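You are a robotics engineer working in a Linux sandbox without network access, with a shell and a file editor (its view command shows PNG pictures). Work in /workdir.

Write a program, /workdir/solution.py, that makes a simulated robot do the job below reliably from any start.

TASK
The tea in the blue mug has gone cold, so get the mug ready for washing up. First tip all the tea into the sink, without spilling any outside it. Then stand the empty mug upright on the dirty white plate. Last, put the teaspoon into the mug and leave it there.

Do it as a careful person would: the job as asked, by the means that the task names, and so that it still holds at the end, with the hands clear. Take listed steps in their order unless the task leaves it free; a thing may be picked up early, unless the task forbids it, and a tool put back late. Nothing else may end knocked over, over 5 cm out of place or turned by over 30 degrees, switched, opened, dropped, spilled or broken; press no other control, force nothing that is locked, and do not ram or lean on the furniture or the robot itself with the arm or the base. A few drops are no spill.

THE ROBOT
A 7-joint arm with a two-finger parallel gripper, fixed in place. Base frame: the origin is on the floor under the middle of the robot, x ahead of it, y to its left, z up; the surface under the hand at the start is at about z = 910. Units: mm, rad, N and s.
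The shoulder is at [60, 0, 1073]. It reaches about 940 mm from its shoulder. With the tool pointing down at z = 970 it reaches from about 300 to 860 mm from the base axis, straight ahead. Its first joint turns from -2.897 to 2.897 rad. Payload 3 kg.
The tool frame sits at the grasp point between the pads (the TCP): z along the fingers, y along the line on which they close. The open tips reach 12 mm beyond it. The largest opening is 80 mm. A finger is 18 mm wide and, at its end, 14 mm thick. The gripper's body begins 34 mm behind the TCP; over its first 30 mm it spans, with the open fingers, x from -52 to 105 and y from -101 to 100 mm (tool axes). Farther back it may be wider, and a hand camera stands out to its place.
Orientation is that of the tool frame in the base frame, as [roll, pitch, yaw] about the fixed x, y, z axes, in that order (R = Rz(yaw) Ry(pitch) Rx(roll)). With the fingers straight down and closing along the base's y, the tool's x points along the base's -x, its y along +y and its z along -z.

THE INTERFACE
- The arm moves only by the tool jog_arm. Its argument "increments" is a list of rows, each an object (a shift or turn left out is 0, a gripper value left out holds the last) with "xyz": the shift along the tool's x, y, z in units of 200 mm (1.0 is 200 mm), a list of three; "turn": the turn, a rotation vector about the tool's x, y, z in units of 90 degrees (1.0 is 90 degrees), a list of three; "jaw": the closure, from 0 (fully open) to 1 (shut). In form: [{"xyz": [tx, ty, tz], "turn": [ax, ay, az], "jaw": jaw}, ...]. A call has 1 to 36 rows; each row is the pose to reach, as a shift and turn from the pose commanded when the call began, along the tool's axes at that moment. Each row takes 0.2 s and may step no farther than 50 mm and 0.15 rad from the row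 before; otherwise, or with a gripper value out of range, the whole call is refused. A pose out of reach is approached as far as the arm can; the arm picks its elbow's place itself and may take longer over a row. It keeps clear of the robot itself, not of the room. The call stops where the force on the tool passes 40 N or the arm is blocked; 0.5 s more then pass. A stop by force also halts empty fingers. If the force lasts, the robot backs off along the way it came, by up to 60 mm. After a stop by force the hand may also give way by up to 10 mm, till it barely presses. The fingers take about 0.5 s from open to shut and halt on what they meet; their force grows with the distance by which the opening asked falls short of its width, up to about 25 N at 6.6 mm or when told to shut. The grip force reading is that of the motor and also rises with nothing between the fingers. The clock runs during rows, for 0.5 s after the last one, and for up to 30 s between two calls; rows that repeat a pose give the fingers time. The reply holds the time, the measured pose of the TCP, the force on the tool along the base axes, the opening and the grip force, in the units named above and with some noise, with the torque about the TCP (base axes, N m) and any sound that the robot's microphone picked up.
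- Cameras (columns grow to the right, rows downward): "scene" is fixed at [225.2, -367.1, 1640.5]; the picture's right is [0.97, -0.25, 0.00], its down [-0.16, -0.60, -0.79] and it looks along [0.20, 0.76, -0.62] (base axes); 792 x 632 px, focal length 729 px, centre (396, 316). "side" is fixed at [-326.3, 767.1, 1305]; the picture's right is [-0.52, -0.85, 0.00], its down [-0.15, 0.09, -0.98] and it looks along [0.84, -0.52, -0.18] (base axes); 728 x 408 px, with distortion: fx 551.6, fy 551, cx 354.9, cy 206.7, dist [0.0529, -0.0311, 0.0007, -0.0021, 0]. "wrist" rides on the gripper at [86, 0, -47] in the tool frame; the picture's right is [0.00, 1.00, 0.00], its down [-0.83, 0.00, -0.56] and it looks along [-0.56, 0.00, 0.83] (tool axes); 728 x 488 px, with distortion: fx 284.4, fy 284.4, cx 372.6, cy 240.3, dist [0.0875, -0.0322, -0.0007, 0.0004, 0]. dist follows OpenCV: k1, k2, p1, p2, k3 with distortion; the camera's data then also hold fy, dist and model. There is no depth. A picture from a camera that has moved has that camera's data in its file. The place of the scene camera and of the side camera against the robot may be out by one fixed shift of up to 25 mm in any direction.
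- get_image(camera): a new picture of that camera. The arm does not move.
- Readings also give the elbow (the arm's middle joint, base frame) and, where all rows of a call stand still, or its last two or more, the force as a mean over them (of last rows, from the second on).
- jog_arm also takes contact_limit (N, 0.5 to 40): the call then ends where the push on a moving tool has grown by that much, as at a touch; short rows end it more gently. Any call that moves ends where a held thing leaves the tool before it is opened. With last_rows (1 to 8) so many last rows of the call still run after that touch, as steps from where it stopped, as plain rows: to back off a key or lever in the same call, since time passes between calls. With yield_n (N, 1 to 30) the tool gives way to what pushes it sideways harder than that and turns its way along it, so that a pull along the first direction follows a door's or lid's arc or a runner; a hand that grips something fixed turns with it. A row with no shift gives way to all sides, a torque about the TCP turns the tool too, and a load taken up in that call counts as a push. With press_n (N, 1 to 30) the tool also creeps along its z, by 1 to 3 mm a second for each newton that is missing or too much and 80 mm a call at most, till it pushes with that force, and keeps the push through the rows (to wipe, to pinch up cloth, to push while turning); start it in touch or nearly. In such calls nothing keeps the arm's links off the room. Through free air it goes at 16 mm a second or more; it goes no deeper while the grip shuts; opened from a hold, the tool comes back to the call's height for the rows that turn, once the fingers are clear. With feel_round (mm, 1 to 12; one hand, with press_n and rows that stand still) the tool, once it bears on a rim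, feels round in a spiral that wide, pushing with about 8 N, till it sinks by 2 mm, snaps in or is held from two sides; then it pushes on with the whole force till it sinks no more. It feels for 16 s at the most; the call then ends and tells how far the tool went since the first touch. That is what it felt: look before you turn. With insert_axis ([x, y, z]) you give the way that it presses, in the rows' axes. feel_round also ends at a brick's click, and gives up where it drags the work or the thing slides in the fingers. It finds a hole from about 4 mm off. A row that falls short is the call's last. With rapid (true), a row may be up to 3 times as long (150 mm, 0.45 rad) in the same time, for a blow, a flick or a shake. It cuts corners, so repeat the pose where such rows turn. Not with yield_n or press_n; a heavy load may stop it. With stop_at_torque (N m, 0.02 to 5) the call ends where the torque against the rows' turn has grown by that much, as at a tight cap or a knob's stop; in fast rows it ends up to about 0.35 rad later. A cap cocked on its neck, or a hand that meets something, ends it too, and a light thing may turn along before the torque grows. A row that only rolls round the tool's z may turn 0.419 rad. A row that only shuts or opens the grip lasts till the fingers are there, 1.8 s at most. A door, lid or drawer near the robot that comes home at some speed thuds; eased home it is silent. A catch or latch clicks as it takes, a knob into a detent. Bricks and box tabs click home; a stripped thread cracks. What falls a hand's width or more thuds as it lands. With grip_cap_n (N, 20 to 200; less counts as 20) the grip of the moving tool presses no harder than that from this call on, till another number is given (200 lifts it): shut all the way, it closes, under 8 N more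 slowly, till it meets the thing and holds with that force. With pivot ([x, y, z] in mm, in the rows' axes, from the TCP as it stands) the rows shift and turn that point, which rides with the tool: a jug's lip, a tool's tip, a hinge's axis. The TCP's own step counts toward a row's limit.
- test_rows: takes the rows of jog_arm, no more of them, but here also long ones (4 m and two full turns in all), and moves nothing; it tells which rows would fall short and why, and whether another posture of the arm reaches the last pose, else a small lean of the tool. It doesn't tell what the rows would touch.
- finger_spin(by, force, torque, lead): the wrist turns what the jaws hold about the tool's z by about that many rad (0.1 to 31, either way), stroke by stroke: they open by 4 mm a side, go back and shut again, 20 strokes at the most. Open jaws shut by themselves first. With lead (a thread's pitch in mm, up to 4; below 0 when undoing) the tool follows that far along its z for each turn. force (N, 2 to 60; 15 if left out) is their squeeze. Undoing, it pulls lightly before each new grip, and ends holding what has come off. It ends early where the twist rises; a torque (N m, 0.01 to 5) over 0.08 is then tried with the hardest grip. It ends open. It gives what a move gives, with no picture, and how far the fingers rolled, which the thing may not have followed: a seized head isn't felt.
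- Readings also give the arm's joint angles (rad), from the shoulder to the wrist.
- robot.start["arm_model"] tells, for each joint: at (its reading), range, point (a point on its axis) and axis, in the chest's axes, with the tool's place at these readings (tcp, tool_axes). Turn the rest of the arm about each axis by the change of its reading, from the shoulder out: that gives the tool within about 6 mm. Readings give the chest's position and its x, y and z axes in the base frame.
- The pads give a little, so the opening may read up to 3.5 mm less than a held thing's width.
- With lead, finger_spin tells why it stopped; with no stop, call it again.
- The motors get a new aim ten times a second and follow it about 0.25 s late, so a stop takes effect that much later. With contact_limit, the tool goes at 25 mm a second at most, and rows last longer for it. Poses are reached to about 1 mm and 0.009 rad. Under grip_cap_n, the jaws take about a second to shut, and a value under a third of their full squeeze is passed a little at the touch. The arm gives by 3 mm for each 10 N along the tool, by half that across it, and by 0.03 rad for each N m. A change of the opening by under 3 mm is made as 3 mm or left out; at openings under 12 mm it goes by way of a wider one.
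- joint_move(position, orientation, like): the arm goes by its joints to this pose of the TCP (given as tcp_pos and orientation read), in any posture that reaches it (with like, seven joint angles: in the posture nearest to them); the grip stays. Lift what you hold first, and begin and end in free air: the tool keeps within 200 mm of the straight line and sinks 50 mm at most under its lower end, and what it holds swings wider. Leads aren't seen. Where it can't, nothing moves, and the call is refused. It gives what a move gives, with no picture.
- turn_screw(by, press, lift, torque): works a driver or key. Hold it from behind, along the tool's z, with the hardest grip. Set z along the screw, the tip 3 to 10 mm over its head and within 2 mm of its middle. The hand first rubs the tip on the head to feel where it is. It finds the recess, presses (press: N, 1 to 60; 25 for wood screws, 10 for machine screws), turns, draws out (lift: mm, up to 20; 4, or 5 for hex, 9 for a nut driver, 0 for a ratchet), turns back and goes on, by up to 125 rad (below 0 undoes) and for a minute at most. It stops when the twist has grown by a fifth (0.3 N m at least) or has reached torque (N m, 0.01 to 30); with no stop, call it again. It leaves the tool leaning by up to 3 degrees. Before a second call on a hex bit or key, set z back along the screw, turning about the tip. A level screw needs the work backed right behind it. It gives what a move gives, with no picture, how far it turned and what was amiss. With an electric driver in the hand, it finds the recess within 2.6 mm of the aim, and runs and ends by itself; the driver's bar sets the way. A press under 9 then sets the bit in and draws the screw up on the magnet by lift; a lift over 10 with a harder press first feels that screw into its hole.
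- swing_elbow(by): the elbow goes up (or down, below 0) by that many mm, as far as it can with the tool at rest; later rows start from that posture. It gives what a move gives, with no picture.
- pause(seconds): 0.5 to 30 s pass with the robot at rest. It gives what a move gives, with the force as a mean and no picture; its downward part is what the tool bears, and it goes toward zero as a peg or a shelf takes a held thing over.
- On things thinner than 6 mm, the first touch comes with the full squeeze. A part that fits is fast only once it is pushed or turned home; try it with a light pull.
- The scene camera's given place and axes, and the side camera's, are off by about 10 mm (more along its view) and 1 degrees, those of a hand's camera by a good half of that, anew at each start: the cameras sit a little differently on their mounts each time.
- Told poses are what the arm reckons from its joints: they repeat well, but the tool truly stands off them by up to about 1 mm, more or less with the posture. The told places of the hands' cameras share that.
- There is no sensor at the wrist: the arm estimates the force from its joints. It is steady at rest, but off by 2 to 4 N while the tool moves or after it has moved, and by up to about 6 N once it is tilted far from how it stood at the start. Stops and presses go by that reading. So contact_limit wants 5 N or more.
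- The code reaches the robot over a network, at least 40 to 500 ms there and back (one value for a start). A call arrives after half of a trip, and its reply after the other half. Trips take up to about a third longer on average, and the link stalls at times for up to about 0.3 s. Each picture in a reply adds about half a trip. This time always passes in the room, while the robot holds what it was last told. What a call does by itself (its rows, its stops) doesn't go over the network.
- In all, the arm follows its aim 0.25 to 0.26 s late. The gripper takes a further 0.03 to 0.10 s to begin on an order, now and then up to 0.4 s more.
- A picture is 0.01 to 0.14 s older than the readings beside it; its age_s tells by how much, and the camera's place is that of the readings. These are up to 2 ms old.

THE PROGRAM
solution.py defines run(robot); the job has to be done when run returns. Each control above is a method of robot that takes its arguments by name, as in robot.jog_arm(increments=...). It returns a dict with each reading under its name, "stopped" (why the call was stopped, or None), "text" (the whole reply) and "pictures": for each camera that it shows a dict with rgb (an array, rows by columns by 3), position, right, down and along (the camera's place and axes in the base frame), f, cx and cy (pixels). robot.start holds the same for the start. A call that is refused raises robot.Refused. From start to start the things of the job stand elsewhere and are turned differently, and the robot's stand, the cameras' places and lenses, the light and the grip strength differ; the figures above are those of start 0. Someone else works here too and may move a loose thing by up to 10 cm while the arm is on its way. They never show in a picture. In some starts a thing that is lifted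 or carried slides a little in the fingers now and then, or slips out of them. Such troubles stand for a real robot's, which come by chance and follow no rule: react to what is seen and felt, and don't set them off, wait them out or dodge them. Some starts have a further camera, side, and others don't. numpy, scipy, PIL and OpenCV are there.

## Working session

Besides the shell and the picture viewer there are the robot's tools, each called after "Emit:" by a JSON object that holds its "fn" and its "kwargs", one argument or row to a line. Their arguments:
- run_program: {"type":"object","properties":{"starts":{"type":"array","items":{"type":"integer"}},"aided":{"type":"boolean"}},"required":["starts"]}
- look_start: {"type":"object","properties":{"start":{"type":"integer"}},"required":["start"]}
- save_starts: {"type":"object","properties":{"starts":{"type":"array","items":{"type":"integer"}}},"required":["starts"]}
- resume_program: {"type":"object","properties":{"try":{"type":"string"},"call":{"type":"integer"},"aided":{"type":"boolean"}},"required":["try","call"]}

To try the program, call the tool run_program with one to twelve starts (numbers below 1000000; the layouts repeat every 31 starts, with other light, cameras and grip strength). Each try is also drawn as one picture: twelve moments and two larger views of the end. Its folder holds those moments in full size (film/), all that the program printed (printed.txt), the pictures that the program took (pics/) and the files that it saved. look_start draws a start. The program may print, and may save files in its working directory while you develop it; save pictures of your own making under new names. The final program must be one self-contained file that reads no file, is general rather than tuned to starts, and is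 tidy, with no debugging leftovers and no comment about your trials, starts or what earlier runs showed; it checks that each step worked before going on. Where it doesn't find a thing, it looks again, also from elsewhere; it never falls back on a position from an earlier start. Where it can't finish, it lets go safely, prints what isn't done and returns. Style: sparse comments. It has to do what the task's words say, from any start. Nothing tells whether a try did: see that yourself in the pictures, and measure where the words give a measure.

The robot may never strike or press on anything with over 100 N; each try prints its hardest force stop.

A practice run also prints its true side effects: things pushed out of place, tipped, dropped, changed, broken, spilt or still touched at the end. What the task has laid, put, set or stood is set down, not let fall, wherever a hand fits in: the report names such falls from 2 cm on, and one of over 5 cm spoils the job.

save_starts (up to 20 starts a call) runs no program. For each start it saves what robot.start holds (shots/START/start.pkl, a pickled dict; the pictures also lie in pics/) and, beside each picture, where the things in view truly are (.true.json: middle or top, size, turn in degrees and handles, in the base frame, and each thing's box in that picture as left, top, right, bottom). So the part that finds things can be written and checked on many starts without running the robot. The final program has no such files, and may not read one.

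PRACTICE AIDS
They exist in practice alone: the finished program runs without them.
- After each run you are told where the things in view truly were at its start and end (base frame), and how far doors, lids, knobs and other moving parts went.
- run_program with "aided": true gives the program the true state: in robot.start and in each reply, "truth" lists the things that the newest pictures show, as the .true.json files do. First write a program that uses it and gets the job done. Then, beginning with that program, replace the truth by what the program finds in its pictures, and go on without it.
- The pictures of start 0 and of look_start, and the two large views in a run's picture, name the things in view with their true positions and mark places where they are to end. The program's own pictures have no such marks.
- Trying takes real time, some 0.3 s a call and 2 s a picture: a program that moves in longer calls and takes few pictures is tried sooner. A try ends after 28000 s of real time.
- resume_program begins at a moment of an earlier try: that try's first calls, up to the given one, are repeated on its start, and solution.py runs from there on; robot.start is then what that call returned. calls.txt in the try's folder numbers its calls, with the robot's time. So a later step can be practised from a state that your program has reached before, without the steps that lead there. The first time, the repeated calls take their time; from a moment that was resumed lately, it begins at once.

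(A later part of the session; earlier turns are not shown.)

```bash
cd /workdir && cat src/d_view.py src/e_sink.py src/f_mug.py
```

```text
# ---------------------------------------------------------------- pictures

class View:
    """A picture with its camera. A wrist picture also knows the tool's pose and hides the fingers."""

    def __init__(self, picture, tool=None, opening=0.0):
        self.rgb = np.asarray(picture["rgb"], np.float32)
        self.told = np.array(picture["position"], float), np.array([picture[k] for k in ("right", "down", "along")], float)
        self.origin, self.axes = self.told
        self.focal = np.array([picture["f"], picture.get("fy", picture["f"])], float)
        self.centre = np.array([picture["cx"], picture["cy"]], float)
        self.lens = np.array(picture.get("dist", np.zeros(5)), float)
        self.tool, self.opening = tool, opening
        self.open = np.ones(self.rgb.shape[:2], np.float32)
        if tool is not None:
            self.hide_fingers()
        self.make_maps()

    def remount(self, mount):
        """Apply a correction of the camera's mounting: a shift in mm and a turn in degrees, in its own axes."""
        self.origin = self.told[0] + mount[:3] @ self.told[1]
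        self.axes = turned(mount[3:] * DEG) @ self.told[1]
        return self

    def make_maps(self):
        smooth = cv2.GaussianBlur(self.rgb, (0, 0), 0.8)
        level = smooth.mean(2)
        plain = (np.ptp(smooth, axis=2) < 0.4 * level) & (level > np.median(level)) & (level < 240)
        cast = np.median(smooth[plain] / level[plain][:, None], axis=0) if plain.sum() > 500 else np.ones(3)
        red, green, blue = np.moveaxis(smooth / cast, 2, 0).astype(np.float32)
        self.light = np.log(level + 8)
        self.blue = (blue - red) / (blue + red + 10)
        self.red = (red - green) / (red + green + 16)

    def hide(self, points, margin):
        pixels = self.project(points).reshape(-1, 2)
        pixels = pixels[pixels[:, 0] > -1e3]
        if len(pixels) > 2:
            outline = cv2.convexHull(np.round(pixels).astype(np.int32))
            cv2.fillConvexPoly(self.open, outline, 0)
            cv2.polylines(self.open, [outline], True, 0, 2 * margin)

    def without(self, things):
        """A copy in which these things, each given by its points, are hidden too."""
        view = copy.copy(self)
        view.open = self.open.copy()
        for points in things:
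            view.hide(points, 4)
        return view

    def hide_fingers(self):
        tcp, axes = self.tool
        half = self.opening / 2
        for sign in (-1, 1):
            tip = grid([-9, 9], sign * (half + np.array([0, 13])), [-8, 12])
            root = grid([-11, 11], sign * (half + np.array([8, 27])), [-38])
            self.hide(tcp + tip @ axes.T, 9)
            self.hide(tcp + np.vstack([tip[:, :, 0].reshape(-1, 3), root.reshape(-1, 3)]) @ axes.T, 9)

    def project(self, points):
        seen = (np.asarray(points, float) - self.origin) @ self.axes.T
        depth = np.maximum(seen[..., 2], 1e-3)
        x, y = np.clip(seen[..., 0] / depth, -9, 9), np.clip(seen[..., 1] / depth, -9, 9)
        k1, k2, p1, p2, k3 = self.lens
        square = x * x + y * y
        r2 = np.minimum(square, 2.4)
        scale = 1 + r2 * (k1 + r2 * (k2 + r2 * k3))
        bent = np.stack([x * scale + 2 * p1 * x * y + p2 * (r2 + 2 * x * x),
                         y * scale + 2 * p2 * x * y + p1 * (r2 + 2 * y * y)], -1)
        return np.where(((seen[..., 2] > 1) & (square < 9))[..., None], self.centre + self.focal * bent, -1e4)

    def pick(self, image, pixels):
        flat = pixels.reshape(-1, 2).astype(np.float32)
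        padded = np.pad(flat, ((0, -len(flat) % 1024), (0, 0))).reshape(-1, 1024, 2)
        values = cv2.remap(image, padded[..., 0], padded[..., 1], cv2.INTER_LINEAR, borderMode=cv2.BORDER_REPLICATE)
        return values.reshape(-1)[:len(flat)].reshape(pixels.shape[:-1])

    def visible(self, pixels):
        inside = ((pixels > 1) & (pixels < np.array(self.open.shape[::-1]) - 2)).all(-1)
        return inside & (self.pick(self.open, pixels) > 0.99)

    def sample(self, image, points):
        """The image's values at these points of the room, and whether each is in sight."""
        pixels = self.project(points)
        return self.pick(image, pixels), self.visible(pixels)


def slope(image, sigma):
    """Gradient per cell, as the last axis."""
    return np.stack([ndimage.gaussian_filter(image, sigma, order=order) for order in ((1, 0), (0, 1))], -1)


# ---------------------------------------------------------------- finding the sink

def kitchen_lines(spacing):
    """Points on the edges of sink and counter: x, y, the axis across the edge and a weight."""
    lines = [(-500, SIDE_WALL, FRONT_EDGE, 1, 1.0), (FLANGE[2], SIDE_WALL, BACK_WALL, 1, 0.4),
             (FRONT_EDGE, BACK_WALL, SIDE_WALL, 0, 0.4)]
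    for (x0, y0, x1, y1), corner in ((FLANGE, 20), (BASIN, 45)):
        lines += [(x0 + corner, x1 - corner, y, 1, 1.0) for y in (y0, y1)]
        lines += [(y0 + corner, y1 - corner, x, 0, 1.0) for x in (x0, x1)]
    return np.array([(t, at, axis, weight) if axis else (at, t, axis, weight)
                     for start, end, at, axis, weight in lines for t in np.arange(start, end, spacing)])


def counter_edges(view, points, cell):
    """Edge strength (0 to 1) and direction of a picture laid onto the counter."""
    light, seen = view.sample(view.light, points)
    seen = ndimage.binary_erosion(seen & (np.linalg.norm(points - view.origin, axis=-1) < 1700), iterations=3)
    gradient = slope(light, 1.0) / cell
    size = np.linalg.norm(gradient, axis=-1)
    return np.minimum(size / 0.012, 1) * seen, np.arctan2(gradient[..., 1], gradient[..., 0])


def guess_room(views):
    """Search all places and turns of the kitchen; each view may be off by a few cells."""
    cell, reach = 8.0, 1400
    ticks = np.arange(-reach, reach, cell / 2)
    edges = [counter_edges(view, grid(ticks, ticks, [COUNTER + 2])[:, :, 0], cell / 2) for view in views]
    size = len(ticks) // 2
    shrink = lambda image: cv2.resize(image.astype(np.float32), (size, size), interpolation=cv2.INTER_AREA)
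    bins = np.arange(0, 180, 3) * DEG
    spectra = []
    for strength, direction in edges:
        maps = np.array([shrink(strength * np.exp(12 * (np.cos(2 * (direction - b)) - 1))) for b in bins])
        maps -= 1.5 * maps.mean(0)
        spectra.append(np.fft.rfft2(ndimage.gaussian_filter(maps, (0, 0.8, 0.8)), s=(512, 512)).astype(np.complex64))
    lines, best = kitchen_lines(cell), (-math.inf, None)
    near = np.linalg.norm(grid(ticks[::2], ticks[::2]), axis=-1) < 1000
    for k in range(2 * len(bins)):
        yaw = k * 3 * DEG
        cells = np.round(lines[:, :2] @ turned([0, 0, yaw])[:2, :2].T / cell).astype(int) % 512
        stencils = np.zeros((2, 512, 512), np.float32)
        np.add.at(stencils, (lines[:, 2].astype(int), *cells.T), lines[:, 3])
        stencils = np.fft.rfft2(stencils).conj()
        total = 0
        for view, spectrum in zip(views, spectra):
            match = np.fft.irfft2(spectrum[k % 60] * stencils[0] + spectrum[(k + 30) % 60] * stencils[1])[:size, :size]
            total = total + 0.2 * match + cv2.dilate(match, np.ones((7, 7) if view.tool is None else (2, 2)))
        total = np.where(near, total, -math.inf)
        i, j = np.unravel_index(total.argmax(), total.shape)
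        if total[i, j] > best[0]:
            best = total[i, j], Room(ticks[2 * i] + cell / 4, ticks[2 * j] + cell / 4, yaw)
    return best[1]


def fit_room(views, room, reach=40):
    """Refine the kitchen's place; also gives the share of the sink's outline that shows as an edge."""
    cell, corner = 2.0, np.array([-600, -420])
    points = room.world(grid(np.arange(-600, 1000, cell), np.arange(-420, 400, cell), [2])[:, :, 0])
    maps = np.zeros((2,) + points.shape[:2], np.float32)
    for view in views:
        strength, direction = counter_edges(view, points, cell)
        maps += [strength * np.cos(direction) ** 8, strength * np.sin(direction) ** 8]
    maps = ndimage.gaussian_filter(maps / len(views), (0, 1.5, 1.5))
    lines = kitchen_lines(10)

    def found(x, y, yaw):
        cells = (lines[:, :2] @ turned([0, 0, yaw])[:2, :2].T + np.stack([x, y], -1)[..., None, :] - corner) / cell
        i, j = np.moveaxis(np.clip(np.round(cells).astype(int), 0, np.array(maps.shape[1:]) - 1), -1, 0)
        return maps[lines[:, 2].astype(int), i, j]

    x, y = np.moveaxis(grid(*[np.arange(-reach, reach + 1, cell)] * 2), -1, 0)
    yaws = np.arange(-1, 1.01, 0.08) * reach * 0.1 * DEG
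    scores = np.array([found(x, y, yaw) @ lines[:, 3] for yaw in yaws])
    k, i, j = np.unravel_index(scores.argmax(), scores.shape)
    sink = (np.abs(lines[:, 0]) <= FLANGE[2]) & (lines[:, 1] > FRONT_EDGE) & (lines[:, 1] < BACK_WALL)
    support = np.mean(found(x[i, j], y[i, j], yaws[k])[sink] > 0.2 / len(views))
    return Room(*room.world([x[i, j], y[i, j], 0])[:2], room.yaw + yaws[k]), support


# ---------------------------------------------------------------- fitting outlines

def edge_steps(view, points, tangents, reach, blue):
    """Search across each edge of an outline: blue must end toward its right, any other contrast may go either way."""
    pixels = view.project(points)
    along = view.project(points + tangents) - pixels
    normals = along[:, ::-1] * [-1, 1] / (np.linalg.norm(along, axis=1, keepdims=True) + 1e-9)
    lines = pixels[:, None] + np.arange(-reach - 1, reach + 1.1, 0.5)[:, None] * normals[:, None]
    values = view.pick(view.blue if blue else view.light, lines)
    steps = values[:, :-4] - values[:, 4:]
    return lines[:, 2:-2], normals, steps / 0.05 if blue else np.abs(steps) / 0.08, view.visible(lines[:, [0, -1]]).all(1)


def edge_support(views, outline, params, blue, reach=2, least=20):
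    """Share of the outline in sight that shows as an edge."""
    found = []
    for view in views:
        _, _, steps, seen = edge_steps(view, *outline(params, view)[:2], reach, blue)
        found.append(np.clip(steps.max(1), 0, 1)[seen & outline(params, view)[2]])
    found = np.concatenate(found)
    return found.sum() / max(len(found), least)


def fit_outline(views, outline, start, spread, reaches, blue):
    """outline(params, view) gives edge points, their tangents and which of them face the camera."""
    params = start = np.array(start, float)
    for reach in reaches:
        targets = []
        for view in views:
            points, tangents, facing = outline(params, view)
            lines, normals, steps, seen = edge_steps(view, points, tangents, reach, blue)
            rows = np.arange(len(steps))
            best = (steps * (1 - 0.5 * np.linspace(-1, 1, steps.shape[1]) ** 2)).argmax(1)
            targets.append((lines[rows, best], normals, np.clip(steps[rows, best] - 0.2, 0, 1) * (seen & facing)))

        def misfit(p):
            parts = [(p - start) / spread]
            for view, (pixels, normals, weights) in zip(views, targets):
                points = outline(p, view)[0]
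                off = ((view.project(points) - pixels) * normals).sum(1)
                parts.append(0.5 * weights * off / (1 + (off / (0.4 * reach)) ** 2) ** 0.4)
            return np.concatenate(parts)

        params = least_squares(misfit, params, x_scale=spread, max_nfev=6, diff_step=None).x
    return params


# ---------------------------------------------------------------- finding the mug

def mug_outline(mug, eye):
    sight = eye - mug.foot
    height = sight @ mug.axis
    near = unit(sight - height * mug.axis)
    side = np.cross(mug.axis, near)
    distance = max(sight @ near, 1.0)
    limit = math.acos(min(MUG_RADIUS / distance, 1))

    def ring(angles, radius, level, sign):
        out = np.outer(np.cos(angles), near) + np.outer(np.sin(angles), side)
        return mug.foot + radius * out + np.outer(level * np.ones(len(angles)), mug.axis), sign * np.cross(mug.axis, out)

    round_, levels = np.arange(-175, 180, 10) * DEG, np.linspace(12, 88, 12)
    from_above = height - MUG_HEIGHT > 0.4 * distance
    parts = [(*ring(round_, MUG_RADIUS - 0.9, MUG_HEIGHT - 0.5, -1), from_above | (np.abs(round_) < limit)),
             (*ring(round_, MUG_RADIUS + 0.8, MUG_HEIGHT - 1, 1), from_above & (np.abs(round_) > limit + 0.2)),
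             (*ring(np.linspace(-0.85, 0.85, 16) * limit, MUG_RADIUS - 1.5, 3, 1), np.full(16, limit > 0.5))]
    for sign in (-1, 1):
        points = ring(np.full(12, sign * limit), MUG_RADIUS - 0.4, levels, 1)[0]
        parts.append((points, np.tile(sign * mug.axis, (12, 1)), np.full(12, limit > 0.5)))
    return [np.concatenate(part) for part in zip(*parts)]


def search_mug(views, places):
    """The place where an upright blue wall shows best, with no blue round it or in its opening."""
    wall = grid(np.linspace(-55, 55, 5) * DEG, [MUG_RADIUS], [15, 40, 65, 85]).reshape(-1, 3)
    other = np.vstack([grid([-85 * DEG, 85 * DEG], [52], [20, 50, 80]).reshape(-1, 3),
                       grid([-0.6, 0, 0.6], [56], [0]).reshape(-1, 3), grid([0, 2, 4], [15], [MUG_HEIGHT]).reshape(-1, 3)])
    total, weight = np.zeros(len(places)), np.zeros(len(places))
    for view in views:
        sight = view.origin - places
        toward = np.arctan2(sight[:, 1], sight[:, 0])[:, None]
        means = []
        for angle, radius, level in (wall.T, other.T):
            offsets = np.stack([radius * np.cos(toward + angle), radius * np.sin(toward + angle), level + 0 * toward], -1)
            blue, seen = view.sample(view.blue, places[:, None] + offsets)
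            means += [(np.clip(blue / 0.2, 0, 1) * seen).sum(1) / np.maximum(seen.sum(1), 1), seen.mean(1)]
        share = means[1] * np.clip(np.hypot(*sight[:, :2].T) / 40 - 1, 0, 1)
        total, weight = total + share * (means[0] - means[2]), weight + share
    scores = total / (weight + 0.25)
    return places[scores.argmax()], scores.max()


def standing_mug(views, foot):
    """Fit an upright mug at the level of foot: its foot and its support."""
    outline = lambda params, view: mug_outline(Mug(at_height(params, foot[2]), UP, None), view.origin)
    params = fit_outline(views, outline, foot[:2], [30, 30], (14, 9, 5, 3, 3), True)
    return at_height(params, foot[2]), edge_support(views, outline, params, True)


def fit_mount(views, foot, mounts):
    """Fit the mug together with the wrist camera's mounting, from these first guesses: foot, mount and support."""
    def outline(params, view):
        return mug_outline(Mug(at_height(params, foot[2]), UP, None), view.remount(params[2:]).origin)

    fits = [fit_outline(views, outline, [*foot[:2], *mount], [30, 30, 6, 6, 7, 0.6, 0.6, 0.6], (14, 9, 5, 3, 3), True)
            for mount in mounts]
    supports = [edge_support(views, outline, params, True) for params in fits]
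    best = fits[np.argmax(supports)]
    return at_height(best, foot[2]), best[2:], max(supports)


def find_ear(views, foot, known=None):
    """The side of the mug where blue shows beyond its body, or else a hidden side, at best the known one."""
    angles = np.arange(0, 360, 4) * DEG
    points = np.array([ear_points(Mug(foot, UP, heading(a))) for a in angles])
    total = np.zeros(len(angles)) if known is None else 0.5 * np.exp(8 * (np.cos(angles - bearing(known)) - 1))
    for view in views:
        blue, seen = view.sample(view.blue, points)
        sight = points - view.origin
        beyond = view.origin + sight[:, :, None] * np.linspace(0.4, 2.0, 60)[:, None]
        body = cylinder_distance(beyond.reshape(-1, 3), foot, UP, MUG_RADIUS, MUG_HEIGHT).reshape(beyond.shape[:3]).min(2) < 3
        total += ((np.clip(blue / 0.2, 0, 1) - 0.35) * (seen & ~body)).sum(1)
    return heading(angles[ndimage.gaussian_filter1d(total, 1.5, mode="wrap").argmax()])
```

```bash
cd /workdir && cat src/g_flat.py src/g_more_clutter.py src/h_held.py
```

```text
# ---------------------------------------------------------------- finding plate and spoon

class Floorplan:
    """Pictures laid onto a level over the counter, in cells of 2 mm along the kitchen's axes."""

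    def __init__(self, views, room, height, contrast, near=None, reach=230):
        low, high = np.array([BASIN[2] - 30, FRONT_EDGE - 30]), np.array([SIDE_WALL, BACK_WALL])
        if near is not None:
            middle = np.clip(room.local(near)[:2], low, high)
            low, high = np.maximum(low, middle - reach), np.minimum(high, middle + reach)
        points = room.world(grid(*[a + np.arange(2 * int((b - a) / 2)) for a, b in zip(low, high)], [height])[:, :, 0])
        halve = lambda image: (image[::2, ::2] + image[1::2, ::2] + image[::2, 1::2] + image[1::2, 1::2]) / 4
        total, count = 0, 0
        for view in views:
            pixels = view.project(points)
            light = view.pick(view.light, pixels)
            gradient = slope(light, 0.8) @ [1, 1j]
            size = np.abs(gradient) + 1e-9
            sharp = np.clip(size / contrast - 0.3, 0, 1)
            odd = np.abs(light - (cv2.medianBlur((light * 45).astype(np.uint8), 61) + 0.5) / 45)
            maps = (sharp * (gradient / size) ** 2, 0.6 * sharp + 0.4 * np.clip(odd / 0.2 - 0.25, 0, 1),
                    view.pick(view.blue, pixels) > 0.15, view.pick(view.red, pixels) > 0.12)
            weight = ndimage.binary_erosion(view.visible(pixels), iterations=3) \
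                * np.minimum(350 / np.linalg.norm(points - view.origin, axis=-1), 1) ** 4
            total, count = total + np.array([halve(weight * m) for m in maps]), count + halve(weight)
        total /= np.maximum(count, 0.01)
        self.places, self.seen = halve(points) - UP * height, count > 0.01
        # edges: strength times exp(2i * direction); busy: sharp, or unlike what lies round it.
        self.edges, (self.busy, self.blue, self.red) = total[0], total[1:].real

    @staticmethod
    def correlate(image, offsets, weights=1.0):
        """For each cell, the weighted mean of the image at these offsets (mm) from it."""
        cells = np.round(offsets[:, :2] / 2).astype(int)
        half = np.abs(cells).max(0) + 2
        stencil = np.zeros(2 * half + 1, np.float32)
        np.add.at(stencil, tuple((cells + half).T), weights / len(offsets))
        return cv2.filter2D(image.astype(np.float32), -1, cv2.GaussianBlur(stencil, (0, 0), 0.6), borderType=cv2.BORDER_CONSTANT)

    def match(self, points, tangents):
        across = -(tangents[:, 0] + 1j * tangents[:, 1]) ** 2
        return self.correlate(self.edges.real, points, across.real) + self.correlate(self.edges.imag, points, across.imag)

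    @staticmethod
    def peaks(scores, count, apart):
        cells = np.argwhere((scores == ndimage.maximum_filter(scores, apart)) & (scores > 0.05))
        return [tuple(cell) for cell in cells[np.argsort(-scores[tuple(cells.T)])[:count]]]


def plate_outline(centre):
    angles = np.arange(0, 360, 3) * DEG
    out = np.c_[np.cos(angles), np.sin(angles), 0 * angles]
    return centre + PLATE_RADIUS * out + UP * (PLATE_HEIGHT - 1), np.cross(UP, out), np.ones(len(out), bool)


def fit_plate(views, centre):
    outline = lambda params, view: plate_outline(at_height(params, COUNTER))
    params = fit_outline(views, outline, centre[:2], [10, 10], (6, 4, 3), False)
    return at_height(params, COUNTER), edge_support(views, outline, params, False, least=45)


def find_plate(views, room, near=None):
    """The plate's middle and how well its rim shows. It is a plain ring; a red smear counts for it."""
    plan = Floorplan(views, room, PLATE_HEIGHT - 1, 0.015, near)
    rim, tangents, _ = plate_outline(np.zeros(3))
    scores = plan.match(rim, tangents) - 0.25 * plan.correlate(np.abs(plan.edges), 0.7 * rim)
    scores = scores * (1 + 0.3 * ndimage.maximum_filter(plan.red, 25)) * room.on_counter(plan.places, 50)
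    fits = [(*fit_plate(views, plan.places[cell]), scores[cell]) for cell in plan.peaks(scores, 3, 15)]
    return max(fits, key=lambda fit: fit[1] + fit[2], default=(None, 0))[:2]


def spoon_outline(end, axis, face=UP, margin=0.0):
    """Both sides of a spoon whose hollow looks toward face; the first half of the points is the handle's."""
    along = np.r_[np.linspace(2, 90, 20), 117.5 - 22.5 * np.cos(np.linspace(0.15, 3.0, 20))]
    side = np.cross(face, axis)

    def edge(at):
        half, level = (np.interp(at, SPOON_SHAPE[:, 0], SPOON_SHAPE[:, k]) for k in (1, 2))
        middle = end + np.outer(at, axis) + np.outer(level, face)
        return np.stack([middle + np.outer(sign * (half + margin), side) for sign in (-1, 1)], 1).reshape(-1, 3)

    tangents = edge(along + 1) - edge(along - 1)
    return edge(along), tangents / np.linalg.norm(tangents, axis=1, keepdims=True), np.ones(80, bool)


def find_spoons(views, room, near=None):
    """Places where a spoon may lie, the likeliest first, each with its score."""
    plan = Floorplan(views, room, 8, 0.08, near)
    x, y = np.moveaxis(room.local(plan.places)[..., :2], -1, 0)
    telling = plan.seen & room.on_counter(plan.places, 6) & (np.abs(np.maximum(x - FLANGE[2], FLANGE[1] - y) + 2) > 8)
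    telling &= ~ndimage.binary_dilation(ndimage.binary_opening(np.maximum(plan.blue, plan.red) > 0.5, iterations=3), iterations=2)
    busy, plan.edges = (plan.busy - 0.3) * telling, plan.edges * telling

    def contrast(*parts):
        offsets = np.vstack([points for points, _ in parts])
        return plan.correlate(busy, offsets, np.concatenate([[w * len(offsets) / len(p)] * len(p) for p, w in parts]))

    yaws, scores = np.arange(0, 360, 3) * DEG, []
    for yaw in yaws:
        axis = heading(yaw)
        edge, inner, core, outer = (spoon_outline(-70 * axis, axis, margin=m) for m in (0, -2, -8, 10))
        handle = contrast((inner[0][:40], 1), (outer[0][:38], -0.8), (np.outer([-90, -84, -79], axis), -0.2))
        bowl = contrast((np.vstack([inner[0][48:72], core[0][48:72]]), 0.7), (outer[0][42:], -0.5), (np.outer([79, 84, 90], axis), -0.2))
        bowl += plan.match(edge[0][40:], edge[1][40:])
        scores.append(np.sqrt(np.maximum(handle, 0)) * np.maximum(bowl, 0))
    scores = np.array(scores) * room.on_counter(plan.places)
    found = []
    for cell in plan.peaks(scores.max(0), 4, 31):
        axis = heading(room.yaw + yaws[scores[:, cell[0], cell[1]].argmax()])
        found.append((Spoon(plan.places[cell] - 70 * axis, axis), scores[:, cell[0], cell[1]].max()))
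    return found


# ---------------------------------------------------------------- finding what else stands about

def depth_points(view, others):
    """Points on the sharp detail of a picture, from pictures taken a little to its side with the same turn."""
    rays = np.pad((grid(*map(np.arange, view.open.shape))[..., ::-1] - view.centre) / view.focal, ((0, 0), (0, 0), (0, 1)), constant_values=1)
    rays = rays @ view.axes

    def straightened(other):
        pixels = other.project(other.origin + 100 * rays)
        image = np.stack([other.pick(m, pixels) for m in (other.light, 2 * other.red, other.blue)], -1)
        return image - cv2.GaussianBlur(image, (0, 0), 3), other.visible(pixels).astype(np.float32)

    window = lambda image: cv2.blur(image, (7, 7))
    (image, seen), pairs = straightened(view), [straightened(other) for other in others]
    detail = window(np.abs(image).sum(2))
    cells = np.nonzero((detail > 0.02) & (np.abs(image).sum(2) > detail) & (window(seen) > 0.99))
    nearness = np.arange(1 / 1100, 1 / 140, 6e-5)
    costs = np.zeros((len(nearness), len(cells[0])), np.float32)
    for other, (second, second_seen) in zip(others, pairs):
        baseline = view.axes[:2] @ (other.origin - view.origin) * view.focal
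        for k, shift in enumerate(np.outer(nearness, baseline)):
            moved = lambda picture: cv2.warpAffine(picture, np.c_[np.eye(2), shift], seen.shape[::-1])
            cost = window(cv2.absdiff(image, moved(second)) @ np.ones(3, np.float32))[cells] / detail[cells]
            costs[k] += np.where(moved(second_seen)[cells] > 0.99, np.minimum(cost, 1), 0.7)
    best, columns = np.clip(costs.argmin(0), 1, len(nearness) - 2), np.arange(costs.shape[1])
    before, least, after = (costs[best + k, columns] for k in (-1, 0, 1))
    rival = np.where(np.abs(np.arange(len(nearness))[:, None] - best) > 3, costs, 9).min(0)
    depth = 1 / (nearness[best] + 3e-5 * np.clip((before - after) / (before + after - 2 * least + 1e-6), -1, 1))
    return (view.origin + rays[cells] * depth[:, None])[(least < 1.25) & (rival - least > 0.2)]


def raised_points(view, others, room):
    """The points that stand out from the counter; blue ones count from lower down."""
    points = depth_points(view, others)
    points = points[room.on_counter(points, 12)]
    blue = view.sample(view.blue, points)[0] > 0.2
    flat = np.abs(points[:, 2] - COUNTER) < 14
    points[:, 2] -= np.percentile(points[flat, 2], 35) - COUNTER if flat.sum() > 100 else 0
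    return points[points[:, 2] > COUNTER + np.where(blue, 5, 19)]


def find_clutter(points, room):
    """Group the raised points that the room doesn't explain into things, filled downward and, if tall, backward."""
    points = points[room.distance(points, ("counter", "clutter")) > 15]
    points = points[cKDTree(points).query_ball_point(points, 8, return_length=True) > 14]
    tall = points[points[:, 2] > COUNTER + 150]
    points = np.vstack([points] + [tall + depth * room.axes[:, 1] for depth in range(7, 57, 7)])
    corner = room.origin[:2] - 1500
    tops = np.zeros((600, 600))
    np.maximum.at(tops, tuple(np.clip(np.round((points[:, :2] - corner) / 5).astype(int), 0, 599).T), points[:, 2])
    labels, count = ndimage.label(ndimage.binary_dilation(tops > 0))
    groups = [np.argwhere((labels == k + 1) & (tops > 0)) for k in range(count)]
    return [np.array([(*(corner + 5 * cell), z) for cell in cells for z in np.arange(tops[tuple(cell)], COUNTER, -8)])
            for cells in groups if len(cells) >= 20]


# ---------------------------------------------------------------- things in the hand, and checks

def in_room(thing, pose):
    """A mug or spoon given in the tool's frame, in the robot's frame."""
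    return type(thing)(pose[0] + pose[1] @ thing[0], *(pose[1] @ v for v in thing[1:]))


def in_tool(thing, pose):
    return type(thing)(pose[1].T @ (thing[0] - pose[0]), *(pose[1].T @ v for v in thing[1:]))


def held_mug(view, gripped):
    """The mug in the tool's frame, allowing for a slide and a swivel since it was gripped, and its support."""
    def posed(params):
        slide, shift, swivel, sag = params
        turn = turned([sag * DEG, swivel * DEG, 0])
        return Mug(turn @ (gripped.foot + [shift, 0, slide]), turn @ gripped.axis, turn @ gripped.ear)

    def outline(params, view):
        mug = in_room(posed(params), view.tool)
        points, tangents, facing = mug_outline(mug, view.origin)
        ear = ear_points(mug) - view.origin
        sight = points - view.origin
        beside = np.linalg.norm(np.cross(sight[:, None], ear), axis=2) / np.linalg.norm(sight, axis=1)[:, None]
        return points, tangents, facing & (beside.min(1) > 11)

    def blue_over_rim(params):
        mug = in_room(posed(params), view.tool)
        points = mug_outline(mug, view.origin)[0][13:23] + 2.5 * mug.axis
        blue, seen = view.sample(view.blue, points)
        return seen.any() and np.median(blue[seen]) > 0.07

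    fits = []
    for slides in np.arange(-4, 44, 2).reshape(4, -1):
        start = max(((slide, 0, swivel, 0) for slide in slides for swivel in range(-24, 25, 3)),
                    key=lambda params: edge_support([view], outline, params, True, reach=6) - 0.003 * abs(params[2]))
        params = fit_outline([view], outline, start, [3, 1.5, 2, 1.5], (12, 7, 4, 3), True)
        fits.append((params, edge_support([view], outline, params, True, reach=3)))
    params, support = max(fits, key=lambda fit: fit[1] - 0.003 * abs(fit[0][0]) - 0.005 * abs(fit[0][2]))
    while params[0] > 0 and blue_over_rim(params):
        params[0] -= 1
    return posed(params), support


def outline_matcher(view, sigma):
    """Scores outlines against the picture's sharp edges."""
    gradient = slope(view.light, 0.7) @ [1j, 1]
    size = np.abs(gradient) + 1e-9
    edges = np.clip(size / 0.04 - 0.25, 0, 1) * (gradient / size) ** 2
    maps = [cv2.GaussianBlur(part.astype(np.float32), (0, 0), sigma) for part in (edges.real, edges.imag)]

    def score(points, tangents):
        pixels = view.project(points)
        along = (view.project(points + tangents) - pixels) @ [1, 1j]
        along = along / (np.abs(along) + 1e-9)
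        match = -((view.pick(maps[0], pixels) + 1j * view.pick(maps[1], pixels)) * along.conj() ** 2).real
        seen = view.visible(pixels)
        return (match * seen).sum(-1) / np.maximum(seen.sum(-1), 0.6 * seen.shape[-1])

    return score


def held_spoon(view, gripped, along):
    """The spoon in the tool's frame, allowing for a slide, a droop and a roll since it was gripped, and its score."""
    score, (tcp, axes) = outline_matcher(view, 2.0), view.tool
    on_edge = view.opening < 3.5
    forward = np.array([1.0, 0, 0])
    points, tangents, _ = spoon_outline(-along * forward, forward)
    points[:, 2] -= np.interp(along, SPOON_SHAPE[:, 0], SPOON_SHAPE[:, 2])
    if on_edge:
        points[41::2, 2] -= 0.62 * np.abs(points[41::2, 1])
        points[:, 1] = 0
        tangents = np.gradient(points.reshape(-1, 2, 3), axis=0).reshape(-1, 3)
        tangents /= np.linalg.norm(tangents, axis=1, keepdims=True)
    pivot = gripped.end + along * gripped.axis
    frame = np.array([gripped.axis, [0, -1, 0], np.cross(gripped.axis, [0, -1, 0])]).T
    slides = np.arange(-12, 31, 2)
    best = (-math.inf,)
    for roll, droop, yaw in itertools.product((90, -90) if on_edge else (0,), range(-16, 71, 2), np.arange(-5, 5.1, 1)):
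        turn = frame @ turned([0, droop * DEG, 0]) @ turned([0, 0, yaw * DEG]) @ turned([roll * DEG, 0, 0]) \
            @ turned([0, 10 * DEG * on_edge, 0])
        shapes = pivot + (points + slides[:, None, None] * forward) @ turn.T
        sides = [score(tcp + shapes[:, k::2] @ axes.T, tangents[k::2] @ turn.T @ axes.T) for k in (40, 41)]
        scores = np.sqrt(np.prod(np.maximum(sides, 0), axis=0))
        likely = scores * (0.7 + 0.3 * np.exp(-(droop / 8) ** 2 - (slides / 8) ** 2))
        k = likely.argmax()
        if likely[k] > best[0]:
            best = likely[k], scores[k], shapes[k, :2].mean(0), shapes[k, -2:].mean(0)
    return Spoon(best[2], unit(best[3] - best[2])), best[1]


def rim_match(view, mug):
    """How well the mug's rim shows within a few mm of its place, or None if too little of it is in sight."""
    out = np.array([heading(a) for a in np.arange(0, 360, 4) * DEG])
    rim = mug.foot + UP * MUG_HEIGHT + (MUG_RADIUS - 2) * out
    seen = view.visible(view.project(rim))
    if seen.sum() < 25:
        return None
    shifts = grid(np.arange(-5, 5.1, 0.5), np.arange(-5, 5.1, 0.5), [0]).reshape(-1, 1, 3)
    return outline_matcher(view, 1.5)(rim[seen] + shifts, np.cross(UP, out[seen])).max()


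def shows_tea(view, mug):
    """Whether the mug's floor looks redder than its inner wall."""
    ring = np.array([heading(a) for a in np.arange(0, 360, 10) * DEG])
    floor = mug.foot + UP * MUG_FLOOR + np.vstack([8 * ring, 18 * ring])
    wall = mug.foot + UP * (MUG_HEIGHT - 12) + (MUG_RADIUS - MUG_WALL) * ring
    warm = [np.percentile(view.sample(view.red, points)[0], 75) for points in (floor, wall)]
    return warm[0] - warm[1] > 0.08


def leaning_spoon(view, mug):
    """The likeliest spoon in the mug, and its score: half for a handle over the rim, half for a bowl on the floor."""
    angle, skew, rise, half = grid(np.arange(0, 360, 2) * DEG, np.arange(-30, 31, 5) * DEG, np.radians([56, 64, 72]),
                                   [1.1, 2.4, 3.7]).reshape(-1, 4).T
    level = lambda angles: np.c_[np.cos(angles), np.sin(angles), 0 * angles]
    rim = mug.foot + UP * MUG_HEIGHT + (MUG_RADIUS - MUG_WALL - 1) * level(angle)
    out = level(angle + skew) * np.cos(rise)[:, None] + np.outer(np.sin(rise), UP)
    across = np.cross(out, rim - view.origin)
    size = np.linalg.norm(across, axis=1)
    line = rim[:, None] + np.linspace(-30, 30, 21)[:, None] * out[:, None]
    score = outline_matcher(view, 1.2)
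    scores = np.minimum(*(score(line + sign * (across * (half / size)[:, None])[:, None], out[:, None]) for sign in (-1, 1)))
    scores *= size / np.linalg.norm(rim - view.origin, axis=1) > math.sin(28 * DEG)
    best = scores.argmax()
    floor = mug.foot + UP * MUG_FLOOR + np.vstack([radius * level(np.arange(0, 2 * math.pi, 0.5 / radius)) for radius in range(1, 25)])
    sharpness = view.sample(np.linalg.norm(slope(view.light, 0.8), axis=-1), floor)[0]
    bowl = np.clip((np.percentile(sharpness, 90) - 2 * np.percentile(sharpness, 40)) / 0.12, 0, 0.5)
    return Spoon(rim[best] + 40 * out[best], -out[best]), min(scores[best], 0.5) + bowl
```

```bash
cd /workdir && sed -n 1,420p src/i_job.py
```

```text
# ---------------------------------------------------------------- the job

# Where the hand stops to look round: place in the kitchen, the way it looks and its pitch.
LOOKOUTS = [(170, -220, 300, 115, 0), (170, -90, 250, 20, 0), (380, -210, 290, 100, -5), (570, -240, 270, 65, -10)]
# Where the lip is kept over the basin, and the way that the tea runs.
POURS = [(100, -90, 205), (100, -110, 190), (70, -110, 190), (100, -70, 220), (90, -90, 175)]
CAMERA = np.array([86.0, 0.0, -47.0])
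GRIP_DEPTH, MUG_OPENING, CARRY_HEIGHT, FULL_TILT, SPOON_LEAN = 29.0, 36.0, 25.0, 105 * DEG, 20 * DEG
# How much higher a spoon lies that has fallen onto the plate, and how far from the plate the mug is out of the way.
ON_PLATE, ASIDE = 16.0, 250.0
TRIES = 30

# A pose to go to, poses to follow in straight lines from there, and what the caller wants to know of it.
Option = namedtuple("Option", "cost poses detail", defaults=[None])
Sighting = namedtuple("Sighting", "spoon score")
SpoonGrip = namedtuple("SpoonGrip", "along pitch opening")


def mug_hulls(mug):
    ring = np.array([mug.ear * math.cos(a) + np.cross(mug.axis, mug.ear) * math.sin(a) for a in np.arange(16) * math.pi / 8])
    body = np.vstack([mug.foot + (MUG_RADIUS + 2) * ring + level * mug.axis for level in np.linspace(0, MUG_HEIGHT, 5)])
    return [body, (ear_points(mug)[:, None] + 9 * ring).reshape(-1, 3)]


def spoon_hulls(spoon):
    corners = np.vstack([np.eye(3), -np.eye(3)])
    return [np.vstack([spoon_point(spoon, along) + radius * corners for along in ends]) for radius, ends in ((6, (0, 100)), (16, (108, 128)))]


def spoon_pose(spoon, grip):
    """The tool's pose for this grip on a lying spoon, with the fingertips on what it lies on."""
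    pitch = grip.pitch * DEG
    return (spoon_point(spoon, grip.along) + UP * (12 * math.cos(pitch) + 9 * math.sin(pitch)),
            pointing_down(bearing(spoon.axis), pitch))


class Job:
    def __init__(self, robot):
        self.robot, self.arm = robot, Arm(robot)
        self.random = np.random.default_rng(0)
        self.mount = np.zeros(6)
        self.snags = self.pours = 0
        self.mug_views, self.missed = [], []
        self.held = self.gripped = self.first_seen = self.along = None
        self.surveyed = self.emptied = self.on_plate = self.spoon_in = False
        self.mug_doubted = self.plate_crowded = self.plate_cleared = False

    @property
    def room(self):
        return self.arm.room

    def work(self):
        if self.room is None:
            self.find_kitchen()
        if not self.surveyed:
            self.survey()
        if self.room.mug is None or self.room.plate is None:
            self.search()
        if self.plate_crowded:
            self.clear_plate()
        if not self.on_plate:
            self.take_mug()
            if not self.emptied:
                self.pour()
            self.stand_mug()
        self.inspect()
        if not self.spoon_in:
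            self.take_spoon()
            self.put_in_spoon()
            self.inspect()
        if not self.spoon_in:
            raise Failure("the spoon doesn't show in the mug")
        self.withdraw(self.room.axes @ [0, -60, 80])

    def undone(self):
        steps = [(self.emptied, "the tea is not poured out"), (self.on_plate, "the mug is not on the plate"),
                 (self.spoon_in, "the spoon is not in the mug")]
        return [words for done, words in steps if not done] or ["the hand is not drawn back"]

    # ---- moving

    def drive(self, legs, **options):
        if not self.arm.move(legs, **options):
            self.check_hold()
            raise Failure(self.arm.reply["stopped"] or "the arm fell short")

    def choose(self, options, what, **shape):
        """The cheapest option that the arm can follow, and the way to it. Snags shuffle the order."""
        shuffle, least, best = 0.3 * min(self.snags, 6), math.inf, None
        options = [option._replace(cost=option.cost + shuffle * self.random.random()) for option in options]
        for option in sorted(options, key=lambda option: option.cost)[:14]:
            if option.cost >= least:
                break
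            rest = plan = self.arm.route(option.poses[0])
            for pose in option.poses[1:]:
                rest = self.arm.direct(rest, pose, **shape)
            if rest and (rest is plan or rest.clearance > min(2, plan.clearance - 1)):
                cost = option.cost + max(rest.strain - strain(self.arm.joints) - 0.3, 0)
                if cost < least:
                    least, best = cost, (option, plan)
        if best is None:
            raise NoWay(what)
        return best

    def go(self, pose):
        self.drive(self.choose([Option(0, [pose])], "a lookout")[1].legs)

    def touch_down(self, depth):
        """Lower the hand till it meets something; how far it went, or None if it met nothing."""
        top = self.arm.tcp[2]
        self.arm.shift(-depth * UP, step=3, contact_limit=6)
        return top - self.arm.tcp[2] if self.arm.reply["stopped"] else None

    def withdraw(self, by):
        """Move straight away, as far as there is room."""
        arm, touch = self.arm, ("counter", "mug", "plate", "spoon")
        least = min(arm.clearance([arm.pose], touch) - 2, 4)
        for share in (1, 0.7, 0.4, 0.2):
            plan = arm.direct(arm.here(), shifted(arm.pose, share * by), touch=touch)
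            if plan and plan.clearance > least:
                return self.drive(plan.legs, step=18)

    def rise_to(self, height):
        if self.arm.tcp[2] < COUNTER + height - 5:
            self.withdraw(UP * (COUNTER + height - self.arm.tcp[2]))

    def hold(self, thing):
        self.held = thing
        self.arm.load = np.empty((0, 4)) if thing is None else (mug_balls if isinstance(thing, Mug) else spoon_balls)(thing)

    def holding(self):
        return self.held is not None and self.arm.width > (2.5 if isinstance(self.held, Mug) else 0.6)

    def check_hold(self):
        if self.held and not self.holding():
            raise Slip(f"the {type(self.held).__name__.lower()} left the fingers")

    # ---- looking

    def look(self):
        picture = self.robot.get_image(camera="wrist")["pictures"]["wrist"]
        return View(picture, self.arm.pose, self.arm.width).remount(self.mount)

    def lookout(self, x, y, z, look, pitch):
        return self.room.world([x, y, z]), pointing_down(self.room.yaw + (look + 180) * DEG, pitch * DEG)

    def look_down_on(self, target, heights):
        options = []
        for (k, height), pitch, yaw in itertools.product(enumerate(heights), (25, 5), np.arange(0, 360, 30) * DEG):
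            axes = pointing_down(yaw, pitch * DEG)
            pose = target + UP * height + (45 - pitch) * heading(yaw) - axes @ CAMERA, axes
            room_left = self.arm.clearance([pose])
            if room_left > 12:
                cost = self.arm.effort(pose) + 0.6 * k + 0.5 * (pitch < 25) + max(30 - room_left, 0) / 30
                options.append(Option(cost, [pose]))
        self.drive(self.choose(options, "a view from above")[1].legs)
        return self.look()

    def overview(self):
        """Fresh pictures of the counter, each time from somewhat other places."""
        views = []
        for lookout in LOOKOUTS[1:]:
            plan = self.arm.route(self.lookout(*(lookout + self.random.uniform(-1, 1, 5) * [60, 30, 20, 30, 5])))
            if plan:
                self.drive(plan.legs)
                views.append(self.look())
        if not views:
            raise NoWay("a lookout")
        return views

    def unblocked(self, views):
        """The views without the tall things that hide the counter."""
        things = [thing for thing in self.room.clutter if thing[:, 2].max() > COUNTER + 65]
        mug = in_room(self.held, self.arm.pose) if isinstance(self.held, Mug) else self.room.mug
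        return [view.without(things + (mug_hulls(mug) if mug else [])) for view in views]

    def find_kitchen(self):
        """Guess the kitchen's place from the pictures so far, and confirm it in one that is aimed at the sink."""
        arm, pictures = self.arm, self.robot.start["pictures"]
        views = [View(pictures["scene"]), View(pictures["wrist"], arm.pose, arm.width)]
        arm.grip(0)
        for looks in (((0, 0), (0, 100), (120, 0), (240, 0)), ((0, 0), (30, 100))):
            guess = guess_room(views)
            for turn, nearer in looks:
                tcp = arm.tcp + np.clip(gap(arm.tcp, guess.origin) - 400, 0, nearer) * unit(at_height(guess.origin - arm.tcp, 0))
                pitch = np.clip(35 * DEG - math.atan2(gap(tcp, guess.origin), tcp[2] - COUNTER), -25 * DEG, 0)
                arm.room = guess
                plan = arm.route((tcp, pointing_down(bearing(tcp - guess.origin) + turn * DEG, pitch * (turn < 90))))
                arm.room = None
                if plan:
                    self.drive(plan.legs)
                views.append(self.look())
                room, support = fit_room(views[-1:], guess, 60)
                if support > 0.38:
                    arm.room = room
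                    return
        raise Failure("the sink is not found")

    def survey(self):
        """Find the things and what else stands about; the mug also serves to true up the camera."""
        arm, views, triples = self.arm, [], []
        for k, lookout in enumerate(LOOKOUTS):
            self.go(self.lookout(*lookout))
            views.append(self.look())
            if k >= 2:
                middle = arm.pose
                for axis in views[-1].axes[:2]:
                    self.go(shifted(middle, 45 * axis))
                    views.append(self.look())
                triples.append(views[-3:])
        foot, score = search_mug(views, self.counter_places(8))
        mounts = np.pad([[0, 0, 0], [6, 6, 6], [6, -6, -6], [-6, 6, -6], [-6, -6, 6]], ((0, 0), (0, 3)))
        foot, mount, support = fit_mount(views, foot, mounts)
        if score > 0.3 and support > 0.5:
            self.mount = mount
        for view in views:
            view.remount(self.mount)
        room, support = fit_room(views[:2], self.room, 30)
        if support < 0.35:
            arm.room = None
            raise Failure("the sink is not where it seemed to be")
        arm.room = room
        self.spot_mug(views)
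        points = np.vstack([raised_points(view, others, room) for view, *others in triples])
        room.set_clutter(find_clutter(points[points[:, 2] > COUNTER + 45], room))
        self.spot_plate(views)
        if room.mug is None or room.plate is None:
            room.set_clutter([])
            raise Failure("mug or plate is not found")
        room.set_clutter(find_clutter(points, room))
        room.spoon = self.sight_spoon(views[:3] + views[5:6], 0.3)[0].spoon
        self.surveyed = True

    def search(self):
        views = self.overview()
        self.room.mug = self.room.plate = None
        self.spot_mug(views)
        self.spot_plate(views)
        if self.room.mug is None or self.room.plate is None:
            raise Failure("no upright mug is found" if self.room.mug is None else "the plate is not found")

    def counter_places(self, spacing):
        places = self.room.world(grid(np.arange(BASIN[2], SIDE_WALL, spacing), np.arange(FRONT_EDGE, BACK_WALL, spacing), [0]))
        return places[self.room.on_counter(places, 10)]

    def spot_mug(self, views):
        """Note where the mug stands now; True if that is where it stood."""
        room, before, places = self.room, self.room.mug, self.counter_places(8)
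        if before:
            places = places[np.linalg.norm(places - before.foot, axis=1) < 170]
        foot, score = search_mug(views, places)
        fits = []
        for guess in [foot] * int(score > 0.3) + ([before.foot] if before else []):
            raised = room.plate is not None and gap(guess, room.plate) < 65
            fits.append(standing_mug(views, at_height(guess, COUNTER + PLATE_FLOOR * raised)))
        foot, support = max(fits, key=lambda fit: fit[1], default=(None, 0))
        stayed = support > 0.45 and before is not None and gap(foot, before.foot) < 8
        self.mug_views = (self.mug_views if stayed else []) + views
        room.mug = Mug(foot, UP, find_ear(self.mug_views, foot, before.ear if stayed else None)) if support > 0.45 else None
        return stayed and angle_between(room.mug.ear, before.ear) < 20 * DEG

    def spot_plate(self, views):
        """Note where the plate lies now, if it shows; True if it does."""
        centre, support = find_plate(self.unblocked(views), self.room, self.room.plate)
        if support > 0.55:
            self.room.plate = centre
        return support > 0.55

    def sight_spoon(self, views, least, near=None):
        """Where the spoon may lie, the likeliest first and None last."""
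        found = []
        for spoon, score in find_spoons(self.unblocked(views), self.room, near):
            among_shadows = gap(spoon_point(spoon, 117), self.room.plate) < PLATE_RADIUS + 15
            misses = sum(gap(spoon.end, end) < 20 for end in self.missed)
            if self.room.over_plate(spoon) and not misses:
                spoon = spoon._replace(end=spoon.end + UP * ON_PLATE)
            found.append(Sighting(spoon, score - 0.08 * among_shadows - 0.12 * misses))
        return sorted((one for one in found if one.score > least), key=lambda one: -one.score) + [Sighting(None, 0)]

    def inspect(self):
        """Look into the mug: it has to stand on the plate and be empty. Also notes whether the spoon is in it."""
        room = self.room
        view = self.look_down_on(room.mug.foot, (255, 230, 205))
        self.spot_mug([view])
        self.on_plate = False
        if room.mug is None:
            raise Failure("the mug is not where it was left")
        if not self.spot_plate([view]):
            room.plate = None
            raise Failure("the plate doesn't show round the mug")
        if gap(room.mug.foot, room.plate) > 30:
            raise Failure("the mug stands off the middle of the plate")
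        self.on_plate = True
        spoon, score = leaning_spoon(view, room.mug)
        self.spoon_in = self.along is not None and score > 0.6
        if self.spoon_in:
            room.spoon = spoon
        elif shows_tea(view, room.mug) and self.pours < 2:
            self.emptied = self.on_plate = False
            raise Failure("there is still tea in the mug")

    # ---- the mug

    def mug_grips(self, mug):
        """Grips on the wall, from above, that keep the ear out of the way of fingers, camera and tea."""
        options = []
        for yaw in np.arange(0, 360, 10) * DEG:
            axes = pointing_down(yaw)
            ear = bearing(axes.T @ mug.ear) / DEG % 360
            pose = mug.foot + (MUG_RADIUS - MUG_WALL / 2) * axes[:, 1] + UP * (MUG_HEIGHT - GRIP_DEPTH), axes
            self.room.mug = None
            room_left = self.arm.clearance([pose, shifted(pose, 60 * UP)])
            self.room.mug = mug
            if room_left > 6 and not (40 < ear < 140 or 190 < ear < 285):
                cost = self.arm.effort(pose) + 0.2 * abs(wrap(self.arm.wrist_roll(pose)) - 1.0) + max(16 - room_left, 0) / 5
                cost += 1.5 * (ear > 325 or ear < 40) + 0.4 * (ear > 190) + 0.3 * (ear < 150 or 180 < ear < 295)
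                options.append(Option(cost, [shifted(pose, 62 * UP)], pose))
        return options

    def close_in_on_mug(self):
        """Bring the open fingers over the mug's wall, looking on the way; the grip, or None if it stands elsewhere now."""
        arm, room, planned = self.arm, self.room, self.room.mug
        grips = self.mug_grips(planned)
        if not grips:
            room.mug = None
            raise NoWay("the mug")
        grip = self.choose(grips, "the mug")[0].detail
        for rise in (119, 62):
            plan = arm.route(shifted(grip, UP * rise + room.mug.foot - planned.foot))
            if plan:
                self.drive(plan.legs)
                stayed = self.spot_mug([self.look()])
                if room.mug is None:
                    raise Failure("the mug is not where it was")
                if not stayed:
                    return None
        foot, mount, support = fit_mount(self.mug_views, room.mug.foot, [self.mount])
        if support > 0.55:
            self.mount, room.mug = mount, room.mug._replace(foot=foot)
        return plan and shifted(grip, room.mug.foot - planned.foot)

    def take_mug(self):
        arm, room = self.arm, self.room
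        arm.grip(MUG_OPENING)
        for _ in range(5):
            grip = self.close_in_on_mug()
            if grip:
                break
        else:
            raise Failure("the mug doesn't stay in one place")
        self.drive([straight(arm.pose, grip)], step=8, contact_limit=8)
        self.gripped = in_tool(room.mug, arm.pose)
        seen, support = held_mug(self.look(), self.gripped)
        if support < 0.55 or np.linalg.norm(seen.foot - self.gripped.foot) > 16:
            raise Failure("the mug's wall is not between the fingers")
        arm.grip(0)
        if not 3.5 < arm.width < 8.5:
            raise Failure("the fingers didn't close on the mug's wall")
        self.gripped = self.gripped._replace(foot=self.gripped.foot * [1, 0, 1] - [0, MUG_RADIUS - MUG_WALL / 2, 0])
        self.first_seen = held_mug(self.look(), self.gripped)[0]
        self.hold(self.gripped)
        room.mug, self.mug_views = None, []
        self.drive([straight(arm.pose, shifted(arm.pose, UP * CARRY_HEIGHT))], step=10)
        self.check_mug()

    def follow_mug(self):
        """Note how the mug sits in the fingers now: the picture, and whether it has slid."""
        self.check_hold()
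        view = self.look()
        seen, support = held_mug(view, self.gripped)
        slid = support > 0.5 and (seen.foot[2] - self.first_seen.foot[2] > 8 or angle_between(seen.axis, self.first_seen.axis) > 8 * DEG)
        if slid:
            self.hold(seen)
        return view, slid

    def check_mug(self):
        view, slid = self.follow_mug()
        if slid:
            raise Slip("the mug slid in the fingers")
        return view

    def carry_mug(self, plan):
        """Go in short stretches and look at the mug after each; gives the last picture."""
        for leg in plan.legs:
            parts = 1 + int(steps_needed(leg, 120, 1.0))
            for k in range(parts):
                self.drive([lambda u: leg((k + u) / parts)], step=32 if self.emptied else 24, turn=0.1)
                view = self.check_mug()
        return view

    def tilting(self, x, y, way):
        """The tool's pose for each tilt, such that the lip stays low over one spot of the basin."""
        toward, mug = heading(self.room.yaw + way * DEG), self.held
        side = heading(235 * DEG)
        lip = mug.foot + MUG_HEIGHT * mug.axis + MUG_RADIUS * side
        upright = pointing_down(bearing(toward) + bearing(side))

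        def pose(tilt):
            axes = turned(np.cross(UP, toward) * tilt) @ upright
            height = np.interp(tilt / DEG, [0, 30, 60, 80, 105], [MUG_HEIGHT + CARRY_HEIGHT, 85, 50, 55, 95])
            return self.room.world([x, y, height]) - axes @ lip, axes

        return pose

    def pour(self):
        arm = self.arm
        for spot in POURS:
            pose = self.tilting(*spot)
            plan = arm.route(pose(0))
            whole = plan and arm.extend(plan._replace(clearance=math.inf), lambda u: pose(u * FULL_TILT))
            if whole and whole.clearance > 8:
                break
        else:
            raise NoWay("the sink")
        self.carry_mug(plan)
        try:
            self.drive([lambda u: pose(u * FULL_TILT)], step=20, turn=0.06)
            arm.wait(2)
```

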